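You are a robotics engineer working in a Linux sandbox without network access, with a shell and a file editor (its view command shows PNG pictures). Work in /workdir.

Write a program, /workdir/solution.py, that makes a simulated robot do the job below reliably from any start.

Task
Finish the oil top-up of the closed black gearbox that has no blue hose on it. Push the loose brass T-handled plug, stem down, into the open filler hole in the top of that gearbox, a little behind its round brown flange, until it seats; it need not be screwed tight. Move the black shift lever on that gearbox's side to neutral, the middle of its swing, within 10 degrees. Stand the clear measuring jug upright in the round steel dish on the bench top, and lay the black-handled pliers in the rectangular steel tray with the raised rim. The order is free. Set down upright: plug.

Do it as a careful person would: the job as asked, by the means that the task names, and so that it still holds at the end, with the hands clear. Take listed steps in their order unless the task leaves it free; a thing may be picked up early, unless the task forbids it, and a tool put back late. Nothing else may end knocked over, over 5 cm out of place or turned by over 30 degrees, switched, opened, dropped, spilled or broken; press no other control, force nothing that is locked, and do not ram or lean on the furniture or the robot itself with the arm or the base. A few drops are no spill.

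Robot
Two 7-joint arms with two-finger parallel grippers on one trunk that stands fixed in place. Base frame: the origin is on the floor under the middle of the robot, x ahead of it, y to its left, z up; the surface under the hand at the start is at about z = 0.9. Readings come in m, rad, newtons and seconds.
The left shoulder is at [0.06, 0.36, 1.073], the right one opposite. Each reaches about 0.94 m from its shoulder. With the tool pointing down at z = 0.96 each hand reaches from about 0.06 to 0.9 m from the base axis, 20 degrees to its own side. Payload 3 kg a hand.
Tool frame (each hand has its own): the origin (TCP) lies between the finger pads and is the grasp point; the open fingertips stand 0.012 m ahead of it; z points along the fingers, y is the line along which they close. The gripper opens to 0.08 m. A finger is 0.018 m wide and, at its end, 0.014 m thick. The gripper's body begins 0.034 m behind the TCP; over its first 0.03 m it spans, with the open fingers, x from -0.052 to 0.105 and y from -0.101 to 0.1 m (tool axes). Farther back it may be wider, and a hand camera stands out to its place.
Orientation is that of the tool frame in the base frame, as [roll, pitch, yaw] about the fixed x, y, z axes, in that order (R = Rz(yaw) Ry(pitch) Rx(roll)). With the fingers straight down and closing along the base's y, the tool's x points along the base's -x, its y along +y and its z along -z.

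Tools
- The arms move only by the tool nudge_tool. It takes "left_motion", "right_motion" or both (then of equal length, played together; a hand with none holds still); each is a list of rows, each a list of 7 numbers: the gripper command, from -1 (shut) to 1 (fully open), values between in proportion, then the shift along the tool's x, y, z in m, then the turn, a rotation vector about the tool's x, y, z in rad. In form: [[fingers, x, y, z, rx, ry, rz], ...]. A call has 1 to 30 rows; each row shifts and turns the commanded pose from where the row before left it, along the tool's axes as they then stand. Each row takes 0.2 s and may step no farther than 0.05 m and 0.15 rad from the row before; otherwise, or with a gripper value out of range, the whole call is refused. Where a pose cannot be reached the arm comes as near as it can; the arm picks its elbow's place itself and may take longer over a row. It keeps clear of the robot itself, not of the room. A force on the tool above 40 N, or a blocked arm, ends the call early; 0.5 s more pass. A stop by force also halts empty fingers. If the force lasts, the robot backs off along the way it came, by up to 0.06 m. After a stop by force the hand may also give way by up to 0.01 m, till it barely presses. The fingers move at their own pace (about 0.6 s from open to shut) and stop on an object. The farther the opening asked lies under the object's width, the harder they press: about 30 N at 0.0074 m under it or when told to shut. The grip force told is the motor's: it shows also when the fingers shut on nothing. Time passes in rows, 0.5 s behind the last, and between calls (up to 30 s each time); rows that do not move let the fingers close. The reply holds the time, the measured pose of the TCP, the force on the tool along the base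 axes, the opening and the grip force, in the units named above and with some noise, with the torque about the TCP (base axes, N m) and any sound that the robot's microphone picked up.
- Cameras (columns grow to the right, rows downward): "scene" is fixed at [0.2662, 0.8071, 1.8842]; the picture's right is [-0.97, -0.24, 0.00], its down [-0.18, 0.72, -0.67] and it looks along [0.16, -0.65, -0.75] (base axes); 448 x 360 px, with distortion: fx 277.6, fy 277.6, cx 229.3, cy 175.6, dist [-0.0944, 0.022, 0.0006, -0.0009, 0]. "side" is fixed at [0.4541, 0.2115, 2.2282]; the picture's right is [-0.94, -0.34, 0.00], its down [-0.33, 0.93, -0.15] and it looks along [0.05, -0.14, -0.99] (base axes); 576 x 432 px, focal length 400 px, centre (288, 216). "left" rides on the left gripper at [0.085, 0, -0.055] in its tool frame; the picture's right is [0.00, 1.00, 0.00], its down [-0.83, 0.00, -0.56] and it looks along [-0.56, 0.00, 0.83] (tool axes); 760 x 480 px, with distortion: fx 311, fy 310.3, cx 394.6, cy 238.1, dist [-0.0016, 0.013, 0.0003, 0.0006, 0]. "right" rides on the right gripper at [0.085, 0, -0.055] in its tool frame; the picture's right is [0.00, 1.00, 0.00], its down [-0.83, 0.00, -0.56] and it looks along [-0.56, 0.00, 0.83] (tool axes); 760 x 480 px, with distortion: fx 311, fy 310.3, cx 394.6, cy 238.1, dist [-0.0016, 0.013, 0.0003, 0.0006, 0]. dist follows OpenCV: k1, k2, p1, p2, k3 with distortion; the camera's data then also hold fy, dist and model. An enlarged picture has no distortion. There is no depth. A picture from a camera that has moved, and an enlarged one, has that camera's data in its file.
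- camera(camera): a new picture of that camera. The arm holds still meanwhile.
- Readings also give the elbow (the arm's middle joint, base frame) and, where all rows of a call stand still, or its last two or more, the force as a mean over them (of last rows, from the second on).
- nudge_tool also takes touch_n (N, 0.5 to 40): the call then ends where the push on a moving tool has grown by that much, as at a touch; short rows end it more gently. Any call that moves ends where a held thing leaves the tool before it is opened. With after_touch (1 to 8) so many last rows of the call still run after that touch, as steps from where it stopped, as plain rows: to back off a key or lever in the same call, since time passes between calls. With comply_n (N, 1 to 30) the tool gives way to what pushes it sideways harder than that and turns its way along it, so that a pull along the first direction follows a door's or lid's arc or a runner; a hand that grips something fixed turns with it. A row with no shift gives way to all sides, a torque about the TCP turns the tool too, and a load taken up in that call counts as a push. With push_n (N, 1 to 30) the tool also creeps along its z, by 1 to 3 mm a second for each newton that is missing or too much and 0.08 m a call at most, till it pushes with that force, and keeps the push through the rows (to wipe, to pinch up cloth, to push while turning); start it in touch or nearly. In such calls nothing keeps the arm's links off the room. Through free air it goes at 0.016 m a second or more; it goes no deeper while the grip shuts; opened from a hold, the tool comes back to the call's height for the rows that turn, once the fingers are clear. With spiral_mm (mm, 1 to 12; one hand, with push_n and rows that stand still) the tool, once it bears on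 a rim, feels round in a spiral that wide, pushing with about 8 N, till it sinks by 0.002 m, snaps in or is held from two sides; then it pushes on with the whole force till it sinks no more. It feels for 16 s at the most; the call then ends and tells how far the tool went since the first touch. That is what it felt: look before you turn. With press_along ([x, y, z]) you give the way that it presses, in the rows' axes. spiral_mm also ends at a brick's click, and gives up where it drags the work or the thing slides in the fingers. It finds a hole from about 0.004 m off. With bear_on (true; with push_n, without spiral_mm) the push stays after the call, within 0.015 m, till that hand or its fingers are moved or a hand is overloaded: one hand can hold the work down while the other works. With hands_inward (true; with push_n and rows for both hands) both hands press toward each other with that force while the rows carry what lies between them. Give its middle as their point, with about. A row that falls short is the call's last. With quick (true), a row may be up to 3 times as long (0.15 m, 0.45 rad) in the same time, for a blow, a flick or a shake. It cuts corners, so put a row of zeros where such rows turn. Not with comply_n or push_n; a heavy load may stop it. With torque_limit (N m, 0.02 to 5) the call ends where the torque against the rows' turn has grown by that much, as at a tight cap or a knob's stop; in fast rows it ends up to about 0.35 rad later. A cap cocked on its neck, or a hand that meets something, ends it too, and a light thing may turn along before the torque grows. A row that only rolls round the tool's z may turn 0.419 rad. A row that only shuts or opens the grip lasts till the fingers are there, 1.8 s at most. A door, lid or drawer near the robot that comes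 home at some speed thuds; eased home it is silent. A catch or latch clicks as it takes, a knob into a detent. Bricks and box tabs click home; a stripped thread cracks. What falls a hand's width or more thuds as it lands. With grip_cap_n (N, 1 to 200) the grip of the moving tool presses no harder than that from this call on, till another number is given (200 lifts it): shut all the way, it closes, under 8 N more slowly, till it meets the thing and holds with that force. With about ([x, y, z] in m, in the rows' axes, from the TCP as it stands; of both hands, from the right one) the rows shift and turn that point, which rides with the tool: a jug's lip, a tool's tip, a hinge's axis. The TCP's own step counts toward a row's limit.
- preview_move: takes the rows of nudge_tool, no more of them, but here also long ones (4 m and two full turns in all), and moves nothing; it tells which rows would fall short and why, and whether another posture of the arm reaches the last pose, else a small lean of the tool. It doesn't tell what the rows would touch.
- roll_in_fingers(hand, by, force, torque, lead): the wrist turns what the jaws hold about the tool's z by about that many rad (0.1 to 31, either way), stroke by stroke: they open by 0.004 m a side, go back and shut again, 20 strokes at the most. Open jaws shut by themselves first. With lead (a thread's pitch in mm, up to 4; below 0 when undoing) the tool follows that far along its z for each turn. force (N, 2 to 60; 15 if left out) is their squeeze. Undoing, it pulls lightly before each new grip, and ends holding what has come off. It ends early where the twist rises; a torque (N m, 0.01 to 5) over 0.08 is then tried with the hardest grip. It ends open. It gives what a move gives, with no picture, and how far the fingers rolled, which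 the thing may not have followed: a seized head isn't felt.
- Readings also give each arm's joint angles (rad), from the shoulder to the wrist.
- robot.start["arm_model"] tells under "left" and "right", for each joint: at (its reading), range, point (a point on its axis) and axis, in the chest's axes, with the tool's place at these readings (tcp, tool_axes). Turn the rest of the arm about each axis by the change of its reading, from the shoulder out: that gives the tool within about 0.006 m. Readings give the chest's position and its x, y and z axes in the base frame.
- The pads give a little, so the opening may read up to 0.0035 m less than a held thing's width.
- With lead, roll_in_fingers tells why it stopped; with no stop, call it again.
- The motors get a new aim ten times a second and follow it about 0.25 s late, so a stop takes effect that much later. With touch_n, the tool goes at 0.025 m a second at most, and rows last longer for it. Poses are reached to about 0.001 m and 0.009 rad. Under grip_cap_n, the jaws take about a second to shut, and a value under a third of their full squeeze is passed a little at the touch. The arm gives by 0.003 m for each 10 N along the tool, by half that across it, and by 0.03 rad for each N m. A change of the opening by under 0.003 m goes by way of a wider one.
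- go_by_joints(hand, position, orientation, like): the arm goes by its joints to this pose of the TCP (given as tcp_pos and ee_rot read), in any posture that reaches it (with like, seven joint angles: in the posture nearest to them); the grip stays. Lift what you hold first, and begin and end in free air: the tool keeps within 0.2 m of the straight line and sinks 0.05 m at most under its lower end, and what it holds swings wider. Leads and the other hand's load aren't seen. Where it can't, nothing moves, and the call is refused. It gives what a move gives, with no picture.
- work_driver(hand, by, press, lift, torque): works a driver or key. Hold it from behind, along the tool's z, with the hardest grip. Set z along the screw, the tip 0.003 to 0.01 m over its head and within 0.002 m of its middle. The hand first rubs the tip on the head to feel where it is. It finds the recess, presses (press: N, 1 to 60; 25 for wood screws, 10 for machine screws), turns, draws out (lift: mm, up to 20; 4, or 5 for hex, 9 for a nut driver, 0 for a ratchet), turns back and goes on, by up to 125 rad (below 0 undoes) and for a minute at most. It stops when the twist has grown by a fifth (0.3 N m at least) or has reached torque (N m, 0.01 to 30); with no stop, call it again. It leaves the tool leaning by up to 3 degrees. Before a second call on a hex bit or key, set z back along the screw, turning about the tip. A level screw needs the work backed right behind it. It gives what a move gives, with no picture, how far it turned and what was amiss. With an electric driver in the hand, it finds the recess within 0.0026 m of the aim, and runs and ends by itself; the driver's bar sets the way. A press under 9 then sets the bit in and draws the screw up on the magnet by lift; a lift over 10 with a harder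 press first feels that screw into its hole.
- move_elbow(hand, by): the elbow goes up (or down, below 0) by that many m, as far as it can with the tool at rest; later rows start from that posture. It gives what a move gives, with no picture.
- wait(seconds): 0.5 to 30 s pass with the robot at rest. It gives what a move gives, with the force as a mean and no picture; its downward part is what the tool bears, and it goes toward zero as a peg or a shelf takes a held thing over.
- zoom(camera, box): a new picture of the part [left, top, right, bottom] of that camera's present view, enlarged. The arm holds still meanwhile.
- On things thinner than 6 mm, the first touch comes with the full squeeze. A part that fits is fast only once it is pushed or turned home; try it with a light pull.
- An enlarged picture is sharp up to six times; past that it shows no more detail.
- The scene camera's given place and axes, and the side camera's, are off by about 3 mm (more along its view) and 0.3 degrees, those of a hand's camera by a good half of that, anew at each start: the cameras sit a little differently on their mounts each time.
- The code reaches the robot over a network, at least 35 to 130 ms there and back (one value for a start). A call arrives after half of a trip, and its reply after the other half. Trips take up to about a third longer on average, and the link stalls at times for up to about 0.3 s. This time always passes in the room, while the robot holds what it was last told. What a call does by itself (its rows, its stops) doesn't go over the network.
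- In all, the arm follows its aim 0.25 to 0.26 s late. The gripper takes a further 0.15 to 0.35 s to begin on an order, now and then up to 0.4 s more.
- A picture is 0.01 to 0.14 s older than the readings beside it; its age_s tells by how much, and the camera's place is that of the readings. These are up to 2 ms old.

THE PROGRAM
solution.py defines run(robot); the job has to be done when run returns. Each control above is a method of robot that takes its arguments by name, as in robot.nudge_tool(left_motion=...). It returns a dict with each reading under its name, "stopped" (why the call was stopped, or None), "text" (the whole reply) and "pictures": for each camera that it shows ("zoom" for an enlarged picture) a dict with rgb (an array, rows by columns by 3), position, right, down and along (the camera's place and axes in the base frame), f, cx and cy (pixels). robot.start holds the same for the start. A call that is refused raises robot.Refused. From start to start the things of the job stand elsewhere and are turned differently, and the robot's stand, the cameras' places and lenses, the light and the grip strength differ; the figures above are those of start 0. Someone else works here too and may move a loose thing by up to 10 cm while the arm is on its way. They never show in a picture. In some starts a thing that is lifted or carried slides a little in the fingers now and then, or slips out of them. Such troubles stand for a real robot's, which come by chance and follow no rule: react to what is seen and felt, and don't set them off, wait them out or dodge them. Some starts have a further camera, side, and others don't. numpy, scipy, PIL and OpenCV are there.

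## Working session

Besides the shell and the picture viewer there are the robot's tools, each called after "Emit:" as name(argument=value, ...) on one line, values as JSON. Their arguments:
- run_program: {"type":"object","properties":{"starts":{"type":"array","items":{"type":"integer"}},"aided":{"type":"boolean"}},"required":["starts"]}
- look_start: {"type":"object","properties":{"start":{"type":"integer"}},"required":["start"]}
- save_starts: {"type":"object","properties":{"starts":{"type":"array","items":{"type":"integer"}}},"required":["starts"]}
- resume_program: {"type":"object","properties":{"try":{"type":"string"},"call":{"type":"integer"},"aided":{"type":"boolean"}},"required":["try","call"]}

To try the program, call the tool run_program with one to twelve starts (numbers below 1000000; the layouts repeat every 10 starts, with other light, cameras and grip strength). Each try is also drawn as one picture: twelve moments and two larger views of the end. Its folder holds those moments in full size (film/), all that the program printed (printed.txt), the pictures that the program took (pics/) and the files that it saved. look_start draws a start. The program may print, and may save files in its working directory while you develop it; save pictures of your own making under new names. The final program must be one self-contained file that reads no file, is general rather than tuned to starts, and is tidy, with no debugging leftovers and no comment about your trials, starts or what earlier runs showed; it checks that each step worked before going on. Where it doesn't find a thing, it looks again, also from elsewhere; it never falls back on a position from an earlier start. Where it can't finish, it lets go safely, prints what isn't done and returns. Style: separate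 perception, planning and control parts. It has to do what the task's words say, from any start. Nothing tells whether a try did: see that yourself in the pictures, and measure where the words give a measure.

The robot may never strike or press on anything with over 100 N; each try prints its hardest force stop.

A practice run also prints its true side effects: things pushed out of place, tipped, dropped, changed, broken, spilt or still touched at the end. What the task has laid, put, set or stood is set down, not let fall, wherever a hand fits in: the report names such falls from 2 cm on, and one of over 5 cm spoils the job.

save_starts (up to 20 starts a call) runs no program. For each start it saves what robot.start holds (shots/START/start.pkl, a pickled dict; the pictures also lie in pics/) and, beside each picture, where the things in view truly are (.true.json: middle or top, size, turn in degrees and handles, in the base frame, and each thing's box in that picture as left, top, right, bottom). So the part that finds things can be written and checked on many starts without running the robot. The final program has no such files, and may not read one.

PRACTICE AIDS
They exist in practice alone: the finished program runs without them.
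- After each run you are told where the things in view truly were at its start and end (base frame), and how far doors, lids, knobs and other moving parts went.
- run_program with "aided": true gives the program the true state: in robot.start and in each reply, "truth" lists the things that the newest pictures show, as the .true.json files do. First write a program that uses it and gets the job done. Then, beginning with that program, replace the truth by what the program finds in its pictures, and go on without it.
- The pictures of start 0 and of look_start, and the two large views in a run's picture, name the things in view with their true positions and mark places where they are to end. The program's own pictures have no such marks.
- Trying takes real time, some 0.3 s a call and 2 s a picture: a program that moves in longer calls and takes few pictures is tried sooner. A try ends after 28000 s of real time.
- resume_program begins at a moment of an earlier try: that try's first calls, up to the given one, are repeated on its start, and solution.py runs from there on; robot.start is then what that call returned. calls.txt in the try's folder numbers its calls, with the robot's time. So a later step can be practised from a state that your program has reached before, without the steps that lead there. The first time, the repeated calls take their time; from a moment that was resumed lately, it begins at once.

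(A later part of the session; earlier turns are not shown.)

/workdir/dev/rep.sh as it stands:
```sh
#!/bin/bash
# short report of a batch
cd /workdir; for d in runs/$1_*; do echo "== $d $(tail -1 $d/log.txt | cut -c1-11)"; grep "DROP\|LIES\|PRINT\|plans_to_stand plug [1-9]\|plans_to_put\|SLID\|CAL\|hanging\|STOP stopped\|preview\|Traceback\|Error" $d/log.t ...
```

```bash
cd /workdir && cat src/p3.py; cat dev/dbg.py
```

```text
# ---------------------------------------------------------------- planning

SIDES = {"left": 1, "right": -1}
SHOULDER = np.array([0.06, 0.36, 1.073])
SHORTEST_REACH, LONGEST_REACH = 0.18, 0.705
WRIST_RANGE = (-3.25, 1.7)
TRAVEL_HEIGHT = BENCH + 0.22
MARGIN = 0.025
HOVER = {"plug": 0.06, "jug": 0.055, "pliers": 0.05}

# Balls (middle and radius, in the tool frame) that hold the hand, its camera and the wrist.
HAND_BALLS = np.array([*((0, y, z, 0.033) for y in (-0.07, -0.025, 0.025, 0.07) for z in (-0.066, -0.09)),
                       (-0.03, 0, -0.058, 0.024), (0.055, 0, -0.075, 0.015), (0.085, 0, -0.055, 0.026),
                       *((0, 0, z, 0.06) for z in (-0.15, -0.2, -0.25, -0.3))])
# Balls that hold a carried thing, in its own frame.
LOAD_BALLS = {
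    "plug": np.array([(0, 0, 0.02, 0.024)]),
    "jug": np.array([(0, 0, 0.05, 0.055), (0, 0, 0.1, 0.065), (0.09, 0, 0.045, 0.02), (0.09, 0, 0.115, 0.025)]),
    "pliers": np.array([(x, y, 0.007, 0.01) for x, y in ((-0.09, 0), (-0.04, 0), (0.02, -0.025), (0.02, 0.025),
                                                         (0.07, -0.025), (0.07, 0.025))]),
}

# The tool's pose in the thing's frame, the opening to come with, the least and greatest width that
# the fingers may meet, and how much less good this grip is than the best one.
Grip = namedtuple("Grip", "tool opening narrowest widest cost")
Plan = namedtuple("Plan", "cost hand grip goal")


def shoulder_of(hand):
    return SHOULDER * [1, SIDES[hand], 1]


def wrist_of(hand, tool):
    """The middle of the wrist, and the direction from the tool's axis to it."""
    flange = carry(tool, [0, 0, -0.207])
    inward = shoulder_of(hand) - flange
    inward -= tool[:3, 2] * (inward @ tool[:3, 2])
    inward /= np.linalg.norm(inward) + 1e-9
    return flange + 0.088 * inward, inward


def heading(hand, tool):
    """The tool's yaw, counted the way round that the last joint can turn, and about that joint's angle."""
    outward = tool[:3, 3] - shoulder_of(hand)
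    bearing = math.atan2(outward[1], outward[0])
    yaw = math.atan2(-tool[0, 1], tool[1, 1])
    joint = wrap(SIDES[hand] * (yaw - bearing) - np.mean(WRIST_RANGE)) + np.mean(WRIST_RANGE)
    return bearing + SIDES[hand] * joint, joint


def stretch(hand, tool):
    return np.linalg.norm(wrist_of(hand, tool)[0] - shoulder_of(hand))


def in_reach(hand, tool):
    return (SHORTEST_REACH < stretch(hand, tool) < LONGEST_REACH
            and WRIST_RANGE[0] < heading(hand, tool)[1] < WRIST_RANGE[1])


def between(hand, start, goal, step, swing):
    """Evenly spaced poses from start (left out) to goal, turning the way that the wrist can."""
    yaws = [heading(hand, pose)[0] for pose in (start, goal)]
    if gap(start, goal)[1] < 0.5:
        yaws[1] = yaws[0] + wrap(yaws[1] - yaws[0])
    first, last = (turn(-UP * yaw) @ pose[:3, :3] for yaw, pose in zip(yaws, (start, goal)))
    lean = Rotation.from_matrix(first.T @ last).as_rotvec()
    shift = goal[:3, 3] - start[:3, 3]
    count = max(1, math.ceil(np.linalg.norm(shift) / step),
                math.ceil((abs(yaws[1] - yaws[0]) + np.linalg.norm(lean)) / swing))
    return [make_pose(start[:3, 3] + part * shift,
                      turn(UP * np.interp(part, (0, 1), yaws)) @ first @ turn(part * lean))
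            for part in np.arange(1, count + 1) / count]


def carry_balls(pose, balls):
    return np.column_stack([carry(pose, balls[:, :3]), balls[:, 3]])


def finger_balls(opening):
    return np.array([(0, side * (opening / 2 + y), z, radius) for side in (-1, 1)
                     for y, z, radius in ((0.008, 0.002, 0.01), (0.014, -0.022, 0.014))])


def distance_to(world, names, balls):
    """The least distance from the balls to the named things."""
    least = 1.0
    for name in set(names) & set(world):
        local = carry(inverse(world[name]), balls[:, :3])
        for low, high in BOXES[name]:
            outside = np.maximum(np.subtract(low, local), np.subtract(local, high))
            depth = np.linalg.norm(np.maximum(outside, 0), axis=1) + np.minimum(outside.max(axis=1), 0)
            least = min(least, (depth - balls[:, 3]).min())
    return least


def clearance(world, hand, tool, opening, touching=(), load=None):
    """The room round the arm and its load. The fingers and the load may come to the things in touching."""
    wrist, inward = wrist_of(hand, tool)
    body = np.vstack([carry_balls(tool, HAND_BALLS), [*wrist, 0.075], [*(wrist + 0.1 * inward + 0.05 * UP), 0.07]])
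    tips = finger_balls(opening) if load is None else np.vstack([finger_balls(opening), load])
    others = set(world) - set(touching)
    return min(distance_to(world, others | set(touching) & {"gearbox"}, body), (body[:, 2] - body[:, 3]).min() - BENCH,
               distance_to(world, others, carry_balls(tool, tips)))


def route(world, hand, start, goal, opening, touching=(), load=None):
    """The shortest way up, across and down that keeps clear and in reach, or None."""
    def room(tool):
        return clearance(world, hand, tool, opening, touching, load)

    def lifted(pose, height, pull):
        return shifted(pose, [-pull, 0, max(height - pose[2, 3], 0)])

    def ends(pose):
        return pose, backed(pose, 0.09), shifted(pose, [-0.1, 0, 0.02])

    def length(way):
        legs = np.linalg.norm(np.diff([pose[:3, 3] for pose in way], axis=0), axis=1)
        return legs.sum() + 0.01 * np.count_nonzero(legs)

    needed = min(MARGIN, room(start) - 0.004, room(goal) - 0.004)
    lowest = max(start[2, 3], goal[2, 3])
    if load is None and np.linalg.norm(start[:2, 3] - goal[:2, 3]) > 0.13:
        lowest = max(lowest, TRAVEL_HEIGHT)
    heights = [lowest] + [height for height in BENCH + np.array([0.15, 0.22, 0.3, 0.38]) if height > lowest]
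    ways = [[start, leave, lifted(leave, height, first), lifted(enter, height, second), enter, goal]
            for leave in ends(start) for enter in ends(goal)
            for height in heights for first in (0, 0.05, 0.12) for second in (0, 0.05, 0.12)]
    if min(start[2, 3], goal[2, 3]) > TRAVEL_HEIGHT:
        ways.append([start, goal])
    for way in sorted(ways, key=length):
        tools = (tool for a, b in zip(way, way[1:]) for tool in between(hand, a, b, 0.02, 0.15))
        if all(SHORTEST_REACH - 0.01 < stretch(hand, tool) < LONGEST_REACH + 0.01 and room(tool) >= needed
               for tool in tools):
            return [pose for before, pose in zip(way, way[1:]) if max(gap(before, pose)) > 1e-4]
    return None


def pose_cost(world, hand, tool, hover, opening, touching):
    """How awkward it is to come to this pose from the one that hovers over it: infinite where it cannot be done."""
    if not (in_reach(hand, tool) and in_reach(hand, hover)):
        return math.inf
    room = min(clearance(world, hand, pose, opening, touching) for pose in (tool, hover))
    if room < 0:
        return math.inf
    farthest = carry(tool, HAND_BALLS[:, :3])[:, 0].max()
    return (3 * max(0.0, 1 - room / MARGIN) ** 2 + 0.1 * (heading(hand, tool)[1] - np.mean(WRIST_RANGE)) ** 2
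            + 10 * max(0.0, stretch(hand, hover) - 0.62) + 30 * max(0.0, 0.23 - stretch(hand, tool))
            + 3 * farthest - 2 * SIDES[hand] * tool[1, 3])


def high_stop(world, hand, tool, opening, touching):
    """The farthest pose straight behind the tool's from which to look, as far as reach and room allow."""
    for distance in (0.11, 0.09, 0.07):
        stop = backed(tool, distance)
        if in_reach(hand, stop) and clearance(world, hand, stop, opening, touching) > 0.005:
            return stop
    return backed(tool, 0.055)


def without(world, name):
    return {other: pose for other, pose in world.items() if other != name}


def touchable(world, name):
    """A thing and what it rests on."""
    place = middle_of(name, world[name])
    return [name] + {0: [], DISH_FLOOR: ["dish"], HOLE_FLOOR: ["gearbox"]}[round(floor_under(world, place) - BENCH, 4)]


def is_upright(pose):
    return tilt_of(pose) < 0.4


def firm_grips(name):
    """The ways to take an upright thing to its goal: the jug by its wall, the pliers by a handle, the plug by its bar."""
    flips = (0, math.pi)
    if name == "jug":
        wall = make_pose([JUG_RIM - 0.002, 0, JUG_HEIGHT - 0.023], turn([0, 0.08, 0]))
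        return [Grip(standing(0, 0, side * angle, 0) @ wall @ tool_down([0, 0, 0], math.pi / 2 + flip),
                     0.05, 0.0015, 0.009, abs(angle - 1.5))
                for side in (-1, 1) for angle in (1.0, 1.25, 1.5, 1.75, 2.0) for flip in flips]
    if name == "pliers":
        return [Grip(tool_down([*handle[1:3].mean(axis=0), 0.014], math.atan2(*(handle[2] - handle[1])[::-1]) + flip),
                     0.024, 0.004, 0.015, 0) for handle in PLIERS_HANDLES for flip in flips]
    return [Grip(tool_down([0, 0, BAR_HEIGHT - 0.0015], flip, lean), 0.036, 0.003, 0.012, 4 * abs(lean))
            for flip in flips for lean in (-0.2, 0, 0.2)]


def bar_end_grips(pose):
    """The ways to take a lying plug by the two ends of its bar, if that is level."""
    if abs(pose[2, 0]) > 0.3:
        return []
    place = carry(pose, [0, 0, BAR_HEIGHT]) + UP * 0.008
    return [Grip(inverse(pose) @ tool_down(place, yaw_of(pose) + side * math.pi / 2, lean), 0.06, 0.036, 0.048,
                 4 * abs(lean)) for side in (-1, 1) for lean in (-0.45, -0.25, 0, 0.25)]


def loose_grips(pose):
    """The ways to take the plug anyhow, best square to its bar."""
    place = middle_of("plug", pose) + UP * 0.006
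    tools = [(tool_down(place, yaw_of(pose) + yaw, lean), 2 * abs(lean) + 1.5 * abs(math.sin(2 * yaw)))
             for yaw in np.arange(16) * math.pi / 8 for lean in (-0.35, 0, 0.35, 0.7, 1.0)]
    return [Grip(inverse(pose) @ tool, 0.06, 0.003, 0.05, cost) for tool, cost in tools]


def goals_for(name, world):
    """The poses in which a thing may end, each with how much less good it is than the best."""
    if name == "plug":
        return [(world["gearbox"] @ standing(0, 0, yaw, HOLE_FLOOR), 0) for yaw in np.arange(12) * math.pi / 6]
    if name == "pliers":
        return [(world["tray"] @ standing(0, aside, flip + yaw, 0.002) @ standing(0.01, 0, 0, 0),
                 2 * abs(yaw) + 12 * abs(aside))
                for flip in (0, math.pi) for yaw, aside in ((0, 0), (-0.25, 0), (0.25, 0), (0, -0.03), (0, 0.03))]
    x, y = world["dish"][:2, 3]
    return [(standing(x, y, math.pi + yaw, BENCH + DISH_FLOOR), max(0.0, abs(yaw) - 0.6) ** 2)
            for yaw in np.arange(-12, 12) * math.pi / 12]


def goal_plans(world, name, hand, grip, start, goals):
    """The ways to put down a thing that this hand holds by this grip, coming from start; the best first."""
    plans = []
    others = without(world, name)
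    for goal, cost in goals:
        tool = goal @ grip.tool
        touching = touchable({**others, name: goal}, name) if name == "plug" else []
        cost += pose_cost(others, hand, tool, raised(tool, HOVER[name]), grip.opening, touching)
        cost += 0.3 * abs(heading(hand, tool)[0] - heading(hand, start)[0])
        if name == "jug":
            cost += 4 * max(0.0, 1 - distance_to(world, ["gearbox"], carry_balls(goal, LOAD_BALLS[name])) / MARGIN)
        plans.append(Plan(cost, hand, grip, goal))
    return sorted((plan for plan in plans if plan.cost < math.inf), key=lambda plan: plan.cost)


def grip_options(world, name, grips, failed):
    """Cost, hand and grip of each way to get at a thing. Those near a failed tool pose cost more."""
    options = []
    for hand in SIDES:
        for grip in grips:
            tool = world[name] @ grip.tool
            cost = grip.cost + pose_cost(world, hand, tool, backed(tool, HOVER[name]), grip.opening,
                                         touchable(world, name))
            cost += 4 * sum(distance < 0.012 and angle < 0.15 for distance, angle in (gap(tool, t) for t in failed))
            if cost < math.inf:
                options.append((cost, hand, grip))
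    return options


def whole_plans(world, name, options, goals):
    """The ways to take a thing and bring it to one of the goals, the best first."""
    plans = [end._replace(cost=cost + end.cost) for cost, hand, grip in options
             for end in goal_plans(world, name, hand, grip, world[name] @ grip.tool, goals)[:1]]
    return sorted(plans, key=lambda plan: plan.cost)


def plans_to_goal(world, name, failed):
    grips = firm_grips(name) if is_upright(world[name]) else []
    return whole_plans(world, name, grip_options(world, name, grips, failed), goals_for(name, world))


def plans_to_stand(world, name, failed):
    """The ways to stand the plug up where it lies on the bench."""
    pose = world[name]
    grips = bar_end_grips(pose) if not is_upright(pose) and touchable(world, name) == [name] else []
    return whole_plans(world, name, grip_options(world, name, grips, failed), [(pose, 0)])


def plans_to_put_aside(world, name, failed, home):
    """The ways to bring a thing to a free place near its home, from where it can be taken on to its goal."""
    pose, others = world[name], without(world, name)
    middle = middle_of(name, pose)
    options = grip_options(world, name, loose_grips(pose) if name == "plug" else firm_grips(name), failed)
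    places = [home[:2, 3] + (x, y) for x in np.arange(-3, 2) * 0.04 for y in np.arange(-10, 11) * 0.04]
    for place in sorted(places, key=lambda place: np.linalg.norm(place - home[:2, 3])):
        upright = standing(*place, yaw_of(pose))
        if place[0] < 0.28 or distance_to(others, others, carry_balls(upright, LOAD_BALLS[name])) < 0.04:
            continue
        goal = shifted(pose, [*(place - middle[:2]), BENCH - floor_under(world, middle)])
        plans = whole_plans(world, name, options, [(goal, 0)])
        if plans and plans_to_goal({**others, name: upright}, name, []):
            return plans
    return []


def is_done(name, world):
    """Whether a thing is seen where the job wants it."""
    pose = inverse(world[DESTINATIONS[name]]) @ world[name]
    if name == "pliers":
        corners = carry(pose, [(-0.1, -0.005, 0), (0.08, -0.03, 0), (0.08, 0.03, 0)])
        return bool((np.abs(corners[:, :2]) < np.divide(TRAY_FLOOR, 2) + 0.003).all()) and tilt_of(pose) < 0.25
    if name == "jug":
        return np.linalg.norm(pose[:2, 3]) < 0.018 and tilt_of(pose) < 0.1
    return np.linalg.norm(pose[:3, 3] - UP * HOLE_FLOOR) < 0.009 and tilt_of(pose) < 0.25


# ======== debug tail
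import time as _time, pickle as _pickle, traceback as _tb
np.set_printoptions(precision=4, suppress=True, linewidth=200)
_T = {}; _S = {'t': 0, 'n': 0}; _V = []
def _log(*a):
    with open('log.txt', 'a') as f: print(f"[{_S['n']:3d} {_S['t']:5.1f}]", *a, file=f)
def _tposes(d):
    o = {}
    if 'bolted shift lever' in d: p = d['bolted shift lever']['pivot']; o['gearbox'] = o['filler'] = standing(p[0] + .006, p[1] + .1005, 0)
    if 'centre' in d.get('bolted gearbox', {}): p = d['bolted gearbox']['centre']; o['gearbox'] = o['filler'] = standing(p[0] - .069, p[1] + .0165, 0)
    if 'measuring jug' in d: t = d['measuring jug']; a = np.radians(t['yaw']); o['jug'] = standing(t['centre'][0] - .0145 * np.cos(a), t['centre'][1] - .0145 * np.sin(a), a, t['foot_top_z'][0])
    if 'top' in d.get('parts dish', {}): o['dish'] = standing(*d['parts dish']['top'][:2], 0)
    if 'top' in d.get('drying tray', {}): t = d['drying tray']; o['tray'] = standing(*t['top'][:2], np.radians(t['yaw']))
    if 'circlip pliers' in d: t = d['circlip pliers']; o['pliers'] = standing(*t['centre'][:2], np.radians(t['yaw']), t['foot_top_z'][0] + .002) @ inverse(standing(.572, .369, -np.pi / 2)) @ standing(0.5585, 0.378, np.radians(83.6))
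    if 'oil filler plug' in d: t = d['oil filler plug']; o['plug'] = standing(*t['centre'][:2], np.radians(t['yaw']), t['foot_top_z'][0])
    return o
def _ps(name, P):
    s = f"{name} ({P[0,3]:.4f},{P[1,3]:.4f},{P[2,3]:.4f}) y{np.degrees(yaw_of(P)):.0f} t{np.degrees(tilt_of(P)):.0f}"
    T = _tposes(_T).get(name)
    if T is not None: s += f" err{np.round(1e3*(P[:3,3]-T[:3,3]),1)} {np.degrees(wrap(yaw_of(P)-yaw_of(T), np.pi if name in('tray','plug') else 2*np.pi)):.0f}"
    return s
class _Robot:
    def __init__(s, r):
        s._r = r; s.Refused = r.Refused; s.start = dict(r.start)
        if 'left_tcp_pos' not in s.start or 'left' not in s.start.get('pictures', {}) or 'right' not in s.start['pictures']:
            s.start = dict(r.wait(seconds=0.5)); s.start['pictures'] = {h: r.camera(camera=h)['pictures'][h] for h in SIDES}
        s._note(s.start)
    def _note(s, r):
        for x in r.get('truth') or []: _T.setdefault(x['name'], {}).update(x)
        _S['t'] = r.get('t', _S['t'])
    def __getattr__(s, k):
        f = getattr(s._r, k)
        def g(**a):
            r = f(**a); _S['n'] += 1; s._note(r)
            if k == 'nudge_tool':
                h = 'left' if 'left_motion' in a else 'right'; o = {x: y for x, y in a.items() if 'motion' not in x}
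                hs = [l for l in r['text'].split('\n') if 'heard' in l or 'short' in l or 'felt' in l or 'spiral' in l]
                _log('   mv', h[0], len(a[h + '_motion']), o or '', np.array(r[h + '_tcp_pos']), 'w', r[h + '_gripper_width'], 'j7', r[h + '_joint angles'][6], ('STOP ' + (r['stopped'][:110] if 'as was asked' not in r['stopped'] else 'touch')) if r['stopped'] else '', str(hs)[:250] if hs else '')
            if k == 'preview_move' and r['text'] != 'every row is in reach': _log('preview', r['text'][:400].replace('\n', ' | '))
            return r
        return g
def _wrapf(name, after):
    f = globals()[name]
    def g(*a, **k):
        t = _time.process_time(); r = f(*a, **k); after(r, _time.process_time() - t, *a, **k); return r
    globals()[name] = g
_look = Arm.look
def _lk(s, *a):
    v = _look(s, *a); v.n = _S['n']
    ok, j = cv2.imencode('.png', v.rgb)
    with open('views.pkl', 'ab') as f: _pickle.dump(dict(n=v.n, hand=s.hand, png=j, f=v.f, cx=v.middle[0], cy=v.middle[1], position=v.eye, right=v.axes[0], down=v.axes[1], along=v.axes[2], tool=s.pose, opening=s.opening, free=np.packbits(v.free > .5), truth=_pickle.loads(_pickle.dumps(_T)), world=dict(_S['job'].world), held=_S['job'].held), f)
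    return v
Arm.look = _lk
_ji = Job.__init__
def _init(s, r): _S['job'] = s; _ji(s, r)
Job.__init__ = _init
_S['deep'] = 0
_sg = sightings
def sightings(name, views, *a):
    _S['deep'] += 1; t = _time.process_time(); r = _sg(name, views, *a); _S['deep'] -= 1
    _log('sight', len(views), [round(x.score, 2) for x in r[:5]], _ps(name, r[0].pose) if r else name, f'{_time.process_time()-t:.1f}s'); return r
_wrapf('fit', lambda r, t, name, views, *a, **k: _S['deep'] or _log('  fit', [v.n for v in views], f'{r.score:.2f}', _ps(name, r.pose)))
_wrapf('lever_pose', lambda r, t, *a: _log('lever', f'{r[0].score:.2f}', round(np.degrees(r[1]), 1), 'true', _T.get('bolted shift lever', {}).get('now')))
_wrapf('plug_in_hand', lambda r, t, v, tool, held: _log('held', 'same' if gap(r, held)[1] < 1e-6 else 'SLID', _ps('plug', tool @ r), np.round(1e3 * held[:3, 3], 1), '->', np.round(1e3 * r[:3, 3], 1), 'true tilt', _T.get('oil filler plug', {}).get('tilt')))
_wrapf('hanging_pose', lambda r, t, *a: _log('hanging', _ps('plug', r)))
for _n in ('plans_to_goal', 'plans_to_stand', 'plans_to_put_aside'): _wrapf(_n, lambda r, t, w, name, *a, _n=_n, **k: (a and a[0] is not _S['job'].failed_grips) or _log(_n, name, len(r), [(p.hand[0], round(float(p.cost), 2), int(np.degrees(heading(p.hand, w[name] @ p.grip.tool)[0]))) for p in r[:4]], f'{t:.1f}s'))
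_print = print
def print(*a, **k):
    if 'file' not in k: _log('PRINT', *a)
    _print(*a, **k)
_run = run
def run(robot):
    try: _run(_Robot(robot))
    except Exception: _log(_tb.format_exc()); _print(_tb.format_exc()[-600:])
_pi = Job.is_fast
def _probe(s, arm):
    P = arm.pose @ s.held; r = _pi(s, arm); _log('CAL', r, arm.hand, _ps('plug', P), 'vs hole', np.round(1e3 * (P[:3, 3] - s.world['gearbox'][:3, 3] - UP * HOLE_FLOOR), 1)); return r
Job.is_fast = _probe
```

```bash
cd /workdir && dev/rep.sh 022; cut -c1-200 runs/022_start66/log.txt | head -70
```

```text
== runs/022_start60 [128 144.2]
[113 133.7] CAL True left plug (0.6143,0.0475,1.1889) y91 t1 err[-2.7  1.5 -0.1] 0 vs hole [-0.3 -1.2 -0.1]
== runs/022_start61 [147 171.1]
[ 92 111.6]    mv l 6  [0.3901 0.0979 0.9906] w 0.0001 j7 -0.909 STOP stopped in row 6 (left hand): the held thing left the tool; the commanded pose i
[ 92 111.6] PRINT plug: stopped in row 6 (left hand): the held thing left the tool; the commanded pose is now the measured one
[133 162.1] CAL True left plug (0.5675,-0.0055,1.1896) y92 t0 err[ 0.5 -1.5  0.6] -0 vs hole [ 0.6 -0.5  0.6]
== runs/022_start62 [124 154.6]
[109 143.8] CAL True left plug (0.6170,0.0974,1.1906) y-89 t0 err[0.  1.4 1.6] 0 vs hole [ 0.1 -0.2  1.6]
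== runs/022_start63 [121 153.0]
[106 142.4] CAL True right plug (0.6148,-0.1019,1.1890) y91 t0 err[-2.2  2.1 -0. ] -0 vs hole [-0.2  1.2 -0. ]
== runs/022_start64 [178 214.6]
[ 26  31.1] PRINT gearbox: no free way for the right hand
[101 130.9]    mv l 14  [0.3897 0.153  1.1124] w 0.0001 j7 -0.986 STOP stopped in row 8 (left hand): the held thing left the tool; the commanded pose 
[101 130.9] PRINT plug: stopped in row 8 (left hand): the held thing left the tool; the commanded pose is now the measured one
[114 140.7] plans_to_stand plug 2 [('l', 5.06, -43), ('l', 7.11, -43)] 0.0s
[127 163.0] hanging plug (0.4353,0.1620,0.9062) y47 t16 err[-5.7  5.   3.2] -1
[164 205.7] CAL True left plug (0.5656,0.0483,1.1891) y122 t0 err[-1.4  2.3  0.1] -0 vs hole [ 0.5 -1.3  0.1]
== runs/022_start65 [123 142.8]
[108 132.7] CAL True left plug (0.6149,0.0980,1.1886) y90 t0 err[-2.1  2.  -0.4] 0 vs hole [ 0.7 -0.5 -0.4]
== runs/022_start66 [178 233.0]
[ 81 119.5] PRINT gearbox: the shift lever does not go to neutral
[163 223.0] CAL True left plug (0.5650,0.0474,1.1894) y-92 t0 err[-2.   1.4  0.4] -0 vs hole [-0.1 -0.2  0.4]
== runs/022_start67 [207 263.8]
[ 69  91.8]    mv l 13  [0.4114 0.3783 0.9664] w 0.0 j7 -0.843 STOP stopped in row 11 (left hand): the held thing left the tool; the commanded pose is
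[ 69  91.8] PRINT pliers: stopped in row 11 (left hand): the held thing left the tool; the commanded pose is now the measured one
[ 97 125.2] PRINT pliers: the fingers did not close on the pliers
[123 159.7]    mv l 8  [0.4207 0.4218 0.9772] w 0.0 j7 -1.365 STOP stopped in row 8 (left hand): the held thing left the tool; the commanded pose is n
[123 159.7] PRINT pliers: stopped in row 8 (left hand): the held thing left the tool; the commanded pose is now the measured one
[154 197.7]    mv l 13 {'touch_n': 3} [0.3618 0.431  0.9163] w 0.0092 j7 -0.848 STOP stopped in row 13 (left hand): the force on the tool passed its l
[186 238.2] CAL False right plug (0.6162,-0.1057,1.1939) y90 t0 err[-0.8  0.3 -4.1] 0 vs hole [0.2 0.  4.9]
[188 246.9]    mv r 5 {'push_n': 12, 'spiral_mm': 4} [ 0.6164 -0.1068  1.2196] w 0.0071 j7 -1.098 STOP stopped in row 5 (right hand): it sank and bear
[192 253.1] CAL True right plug (0.6153,-0.1042,1.1894) y90 t0 err[-0.7 -0.2  0.4] -1 vs hole [-0.7  1.5  0.4]
== runs/022_start68 [117 138.3]
[102 128.0] CAL True left plug (0.5661,0.0962,1.1890) y92 t0 err[-0.9  0.2  0. ] -0 vs hole [ 0.4 -0.6  0. ]
== runs/022_start69 [127 149.2]
[112 139.6] CAL True left plug (0.6160,0.0959,1.1880) y91 t0 err[-1.  -0.1 -1. ] -1 vs hole [ 0.  -1.2 -1. ]
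[  1   1.6]    mv r 5  [ 0.3108 -0.2709  1.3704] w 0.08 j7 0.44  
[  2   4.0]    mv l 5  [0.3093 0.269  1.3705] w 0.0803 j7 0.419  
[  4   4.0] sight 2 [0.57, 0.22, 0.22, 0.15, 0.04] gearbox (0.5654,0.0417,0.9000) y-3 t0 err[-1.6 -4.8 -0. ] -3 1.4s
[  5   4.0] sight 1 [0.78, 0.67, 0.17, 0.17, 0.17] gearbox (0.5606,0.0443,0.9000) y1 t0 err[-6.4 -2.2  0. ] 1 0.1s
[  5   4.0]   fit [5] 0.67 gearbox (0.5643,0.0444,0.9000) y-2 t0 err[-2.7 -2.1 -0. ] -2
[  5   4.0]   fit [5] 0.67 gearbox (0.5644,0.0444,0.9000) y-2 t0 err[-2.6 -2.1 -0. ] -2
[  5   4.0] sight 2 [0.74, 0.71, 0.57, 0.32, 0.31] dish (0.5283,-0.3507,0.9000) y0 t0 err[-1.7 -2.7  0. ] 0 0.3s
[  6   4.0] sight 1 [0.85, 0.35, 0.32, 0.24, 0.12] dish (0.5286,-0.3472,0.9000) y0 t0 err[-1.4  0.8  0. ] 0 0.2s
[  6   4.0]   fit [6] 0.85 dish (0.5286,-0.3472,0.9000) y0 t0 err[-1.4  0.8  0. ] 0
[  6   4.0]   fit [6] 0.85 dish (0.5286,-0.3472,0.9000) y0 t0 err[-1.4  0.8  0. ] 0
[  7   4.0] sight 1 [0.84, 0.82, 0.31, 0.12, 0.12] dish (0.5286,-0.3472,0.9000) y0 t0 err[-1.4  0.8  0. ] 0 0.1s
[  7   4.0]   fit [7] 0.84 dish (0.5286,-0.3472,0.9000) y0 t0 err[-1.4  0.8  0. ] 0
[  7   4.0]   fit [7] 0.84 dish (0.5286,-0.3472,0.9000) y0 t0 err[-1.4  0.8  0. ] 0
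[  8   4.0] sight 1 [0.55, 0.47, 0.46, -0.0, -0.0] dish (0.5624,-0.5821,0.9000) y0 t0 err[  32.4 -234.1    0. ] 0 0.1s
[  8   4.0]   fit [8] 0.48 dish (0.5701,-0.5931,0.9000) y0 t0 err[  40.1 -245.1    0. ] 0
[  8   4.0]   fit [8] 0.55 dish (0.5624,-0.5821,0.9000) y0 t0 err[  32.4 -234.1    0. ] 0
[  8   4.0] sight 2 [0.82, 0.53, 0.43, 0.43, 0.43] tray (0.3418,0.4487,0.9000) y89 t0 err[-3.2 -5.3  0. ] 0 1.4s
[  9   4.0] sight 1 [0.8, 0.13, 0.13, 0.13, 0.13] tray (0.3420,0.4484,0.9000) y89 t0 err[-3.  -5.6 -0. ] 0 0.3s
[  9   4.0]   fit [9] 0.80 tray (0.3419,0.4483,0.9000) y89 t0 err[-3.1 -5.7 -0. ] 0
[  9   4.0]   fit [9] 0.80 tray (0.3420,0.4483,0.9000) y89 t0 err[-3.  -5.7 -0. ] 0
[  9   4.0] sight 2 [0.61, 0.45, 0.41, 0.28, 0.25] jug (0.3373,-0.1908,0.9000) y-90 t0 err[-1.   1.7  0. ] 1 3.8s
[ 10   4.0] sight 1 [0.96, 0.19, 0.19, 0.19, 0.19] jug (0.3376,-0.1903,0.9000) y-90 t0 err[-0.6  2.2  0. ] 1 0.3s
[ 10   4.0]   fit [10] 0.96 jug (0.3376,-0.1903,0.9000) y-90 t0 err[-0.6  2.2  0. ] 1
[ 10   4.0]   fit [10] 0.96 jug (0.3376,-0.1903,0.9000) y-90 t0 err[-0.6  2.2  0. ] 1
[ 10   4.0]   fit [10] 1.05 jug (0.3360,-0.1911,0.9041) y-90 t0 err[-2.3  1.4  4.1] 1
[ 10   4.0]   fit [10] 1.05 jug (0.3360,-0.1912,0.9042) y-90 t0 err[-2.2  1.3  4.2] 1
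[ 10   4.0]   fit [10] 0.76 jug (0.3346,-0.1922,0.9103) y-89 t0 err[-3.6  0.3 10.3] 2
[ 11   4.0] sight 1 [0.42, 0.11, 0.11, 0.11, 0.11] jug (0.4941,-0.5180,0.9000) y133 t0 err[ 155.9 -325.4    0. ] -136 0.3s
[ 11   4.0]   fit [11] 0.42 jug (0.4941,-0.5180,0.9000) y133 t0 err[ 155.9 -325.5    0. ] -136
[ 11   4.0]   fit [11] 0.42 jug (0.4941,-0.5180,0.9000) y133 t0 err[ 155.9 -325.5    0. ] -136
[ 11   4.0]   fit [11] 0.62 jug (0.5039,-0.5281,0.9056) y135 t6 err[ 165.7 -335.6    5.6] -134
[ 11   4.0]   fit [11] 0.50 jug (0.4935,-0.5204,0.9132) y135 t4 err[ 155.2 -327.9   13.2] -134
[ 11   4.0]   fit [11] 0.50 jug (0.4838,-0.5173,0.9217) y138 t3 err[ 145.6 -324.8   21.7] -131
[ 11   4.0] sight 2 [0.49, 0.43, 0.42, 0.41, 0.39] pliers (0.5048,0.3730,0.9000) y83 t0 err[-3.7 -5.   0. ] -1 2.1s
[ 12   4.0] sight 1 [0.91, 0.06, 0.06, 0.06, 0.06] pliers (0.5049,0.3747,0.9000) y83 t0 err[-3.6 -3.3 -0. ] -0 0.2s
[ 12   4.0]   fit [12] 0.91 pliers (0.5049,0.3748,0.9000) y83 t0 err[-3.6 -3.2  0. ] -0
[ 12   4.0]   fit [12] 0.91 pliers (0.5049,0.3747,0.9000) y83 t0 err[-3.6 -3.3  0. ] -0
[ 12   4.0]   fit [12] 0.91 pliers (0.5049,0.3738,0.8998) y81 t4 err[-3.6 -4.2 -0.2] -2
[ 12   4.0]   fit [12] 0.59 pliers (0.5011,0.3728,0.9003) y82 t9 err[-7.4 -5.2  0.3] -2
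[ 12   4.0]   fit [12] 0.61 pliers (0.4962,0.3700,0.9140) y79 t10 err[-12.3  -8.   14. ] -4
[ 13   4.0] sight 1 [0.46, 0.02, 0.02, 0.02, 0.02] pliers (0.3453,-0.4918,0.9000) y-94 t0 err[-163.2 -869.8    0. ] -178 0.2s
[ 13   4.0]   fit [13] 0.46 pliers (0.3453,-0.4915,0.9000) y-94 t0 err[-163.2 -869.5   -0. ] -178
[ 13   4.0]   fit [13] 0.46 pliers (0.3453,-0.4917,0.9000) y-94 t0 err[-163.2 -869.7    0. ] -178
[ 13   4.0]   fit [13] 0.46 pliers (0.3448,-0.4888,0.9006) y-96 t10 err[-163.7 -866.8    0.6] -180
[ 13   4.0]   fit [13] 0.45 pliers (0.3422,-0.4801,0.9105) y-97 t16 err[-166.3 -858.1   10.5] 179
[ 13   4.0]   fit [13] 0.51 pliers (0.3381,-0.4968,0.9348) y-97 t20 err[-170.4 -874.8   34.8] 179
[ 14   4.0] sight 1 [0.46, 0.42, 0.02, 0.02, 0.02] pliers (0.3454,-0.4908,0.9000) y-94 t0 err[-163.1 -868.8    0. ] -178 0.2s
[ 14   4.0]   fit [14] 0.41 pliers (0.3441,-0.4806,0.9000) y-94 t0 err[-164.4 -858.6    0. ] -178
[ 14   4.0]   fit [14] 0.46 pliers (0.3454,-0.4908,0.9000) y-94 t0 err[-163.1 -868.8    0. ] -178
[ 14   4.0]   fit [14] 0.45 pliers (0.3444,-0.4844,0.9023) y-96 t10 err[-164.1 -862.4    2.3] -180
[ 14   4.0]   fit [14] 0.44 pliers (0.3422,-0.4880,0.9138) y-96 t7 err[-166.3 -866.    13.8] -179
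[ 14   4.0]   fit [14] 0.44 pliers (0.3402,-0.4815,0.9211) y-97 t15 err[-168.3 -859.5   21.1] 179
[ 15   4.0] sight 1 [0.32, 0.18, 0.18, 0.18, 0.18] pliers (0.4517,0.4573,0.9000) y80 t0 err[-56.8  79.3  -0. ] -3 0.2s
[ 15   4.0]   fit [15] 0.32 pliers (0.4517,0.4572,0.9000) y80 t0 err[-56.8  79.2   0. ] -3
[ 15   4.0]   fit [15] 0.32 pliers (0.4517,0.4573,0.9000) y80 t0 err[-56.8  79.3  -0. ] -3
[ 15   4.0]   fit [15] 0.35 pliers (0.4451,0.4648,0.9023) y83 t23 err[-63.4  86.8   2.3] -0
[ 15   4.0]   fit [15] 0.35 pliers (0.4408,0.4620,0.9129) y83 t23 err[-67.7  84.   12.9] -1
[ 15   4.0]   fit [15] 0.34 pliers (0.4368,0.4592,0.9214) y85 t24 err[-71.7  81.2  21.4] 1
[ 15   4.0] sight 2 [0.71, 0.61, 0.55, 0.5] plug (0.3881,0.1492,0.8996) y89 t0 err[-1.9 -0.8 -0.4] -1 0.5s
[ 16   4.0] sight 1 [0.96, 0.67, 0.66, 0.62] plug (0.3875,0.1469,0.8996) y90 t0 err[-2.5 -3.1 -0.4] 0 0.3s
[ 16   4.0]   fit [16] 0.96 plug (0.3874,0.1470,0.8996) y90 t0 err[-2.6 -3.  -0.4] -0
[ 16   4.0]   fit [16] 0.96 plug (0.3874,0.1470,0.8996) y90 t0 err[-2.6 -3.  -0.4] 0
[ 16   4.0]   fit [16] 0.96 plug (0.3872,0.1469,0.8994) y90 t0 err[-2.8 -3.1 -0.6] -0
[ 16   4.0]   fit [16] 0.96 plug (0.3858,0.1482,0.9050) y90 t1 err[-4.2 -1.8  5. ] 0
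[ 16   4.0]   fit [16] 0.95 plug (0.3833,0.1504,0.9135) y90 t1 err[-6.7  0.4 13.5] 0
[ 17   4.0] sight 1 [0.96, 0.67, 0.66, 0.62] plug (0.3874,0.1470,0.8996) y90 t0 err[-2.6 -3.  -0.4] 0 0.3s
[ 17   4.0]   fit [17] 0.62 plug (0.3830,0.1377,0.9090) y-178 t73 err[ -7.  -12.3   9. ] -88
[ 17   4.0]   fit [17] 0.96 plug (0.3874,0.1470,0.8996) y-90 t0 err[-2.6 -3.  -0.4] 0
[ 17   4.0]   fit [17] 0.96 plug (0.3872,0.1470,0.8994) y-90 t0 err[-2.8 -3.  -0.6] 0
[ 17   4.0]   fit [17] 0.96 plug (0.3859,0.1482,0.9053) y-90 t1 err[-4.1 -1.8  5.3] 0
```

```bash
cd /workdir && grep -n "lever" runs/022_start66/log.txt | cut -c1-160; echo; sed -n '/^\[ 18/,/^\[ 30/p' runs/022_start66/log.txt | grep -v "fit \[" | cut -c1-170; echo ======; grep -n "gearbox\|lever" runs/022_start64/log.txt | cut -c1-170 | head -40
```

```text
85:[ 21  25.2]   fit [21] 0.52 lever (0.5617,-0.0751,1.1668) y-2 t31
86:[ 21  25.2] lever 0.52 30.9 true 31.9
96:[ 31  40.8]   fit [31] 0.52 lever (0.5585,-0.0726,1.1661) y-2 t7
97:[ 31  40.8] lever 0.52 7.3 true 0.1
108:[ 42  57.5]   fit [42] 0.54 lever (0.5582,-0.0726,1.1661) y-2 t7
109:[ 42  57.5] lever 0.54 7.2 true -0.1
119:[ 52  72.4]   fit [52] 0.53 lever (0.5586,-0.0728,1.1661) y-2 t7
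120:[ 52  72.4] lever 0.53 7.0 true -0.2
131:[ 63  88.5]   fit [63] 0.53 lever (0.5585,-0.0730,1.1661) y-2 t7
132:[ 63  88.5] lever 0.53 7.3 true -0.0
142:[ 73 103.8]   fit [73] 0.53 lever (0.5584,-0.0726,1.1661) y-2 t7
143:[ 73 103.8] lever 0.53 7.3 true -0.1
152:[ 81 119.5] PRINT gearbox: the shift lever does not go to neutral
161:[ 89 131.5]   fit [89] 0.59 lever (0.5597,-0.0735,1.1663) y-3 t4
162:[ 89 131.5] lever 0.59 4.2 true -0.2

[ 18   4.0] sight 1 [0.96, 0.67, 0.66, 0.62] plug (0.3875,0.1470,0.8996) y90 t0 err[-2.5 -3.  -0.4] 0 0.3s
[ 19   4.0] sight 1 [0.96, 0.67, 0.66, 0.62] plug (0.3874,0.1470,0.8996) y90 t0 err[-2.6 -3.  -0.4] 0 0.3s
[ 20  25.2]    mv r 13  [ 0.5507 -0.1248  1.2653] w 0.0696 j7 -1.073  
[ 21  25.2] lever 0.52 30.9 true 31.9
[ 22  26.9]    mv r 4  [ 0.5611 -0.0752  1.2312] w 0.0696 j7 -1.023  
[ 23  27.7]    mv r 1  [ 0.562  -0.0777  1.2253] w 0.0696 j7 -1.037  
[ 24  29.7]    mv r 7 {'touch_n': 5} [ 0.562  -0.0778  1.1952] w 0.0696 j7 -1.033  
[ 25  32.2]    mv r 1 {'grip_cap_n': 15} [ 0.5659 -0.0782  1.1959] w 0.0417 j7 -1.035  
[ 26  34.0]    mv r 1 {'grip_cap_n': 15} [ 0.5625 -0.0782  1.1946] w 0.0261 j7 -1.03  
[ 27  36.6]    mv r 1 {'grip_cap_n': 15} [ 0.5612 -0.0777  1.1956] w 0.0183 j7 -1.035  ['heard: click']
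[ 28  38.4]    mv r 1 {'grip_cap_n': 200} [ 0.5612 -0.0777  1.1956] w 0.0693 j7 -1.035  
[ 29  39.6]    mv r 3  [ 0.5622 -0.0787  1.2468] w 0.0693 j7 -1.04  
[ 30  40.8]    mv r 2  [ 0.5513 -0.1272  1.2674] w 0.0693 j7 -1.087  
======
3:[  4   3.1] sight 2 [0.59, 0.31, 0.21, 0.13, 0.04] gearbox (0.5646,0.0469,0.9000) y-2 t0 err[-2.4  0.4  0. ] -2 1.5s
4:[  5   3.1] sight 1 [0.55, 0.22, 0.22, 0.22, 0.22] gearbox (0.5640,0.0465,0.9000) y168 t0 err[-3.  0.  0.] 168 0.2s
5:[  5   3.1]   fit [5] 0.52 gearbox (0.5634,0.0469,0.9000) y1 t0 err[-3.6  0.4  0. ] 1
6:[  5   3.1]   fit [5] 0.55 gearbox (0.5640,0.0465,0.9000) y168 t0 err[-3. -0.  0.] 168
61:[ 26  31.1] PRINT gearbox: no free way for the right hand
63:[ 29  34.3] sight 2 [0.62, 0.32, 0.21, 0.15, 0.06] gearbox (0.5649,0.0469,0.9000) y-2 t0 err[-2.1  0.4  0. ] -2 1.4s
64:[ 30  34.3] sight 1 [0.61, 0.18, 0.18, 0.18, 0.18] gearbox (0.5634,0.0470,0.9000) y1 t0 err[-3.6  0.5 -0. ] 1 0.2s
65:[ 30  34.3]   fit [30] 0.61 gearbox (0.5633,0.0470,0.9000) y1 t0 err[-3.7  0.5  0. ] 1
66:[ 30  34.3]   fit [30] 0.61 gearbox (0.5634,0.0470,0.9000) y1 t0 err[-3.6  0.5 -0. ] 1
87:[ 35  42.3]   fit [35] 0.52 lever (0.5610,-0.0743,1.1660) y1 t32
88:[ 35  42.3] lever 0.52 31.6 true 31.9
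98:[ 45  56.6]   fit [45] 0.83 lever (0.5611,-0.0729,1.1660) y1 t1
99:[ 45  56.6] lever 0.83 -1.4 true 0.1
```

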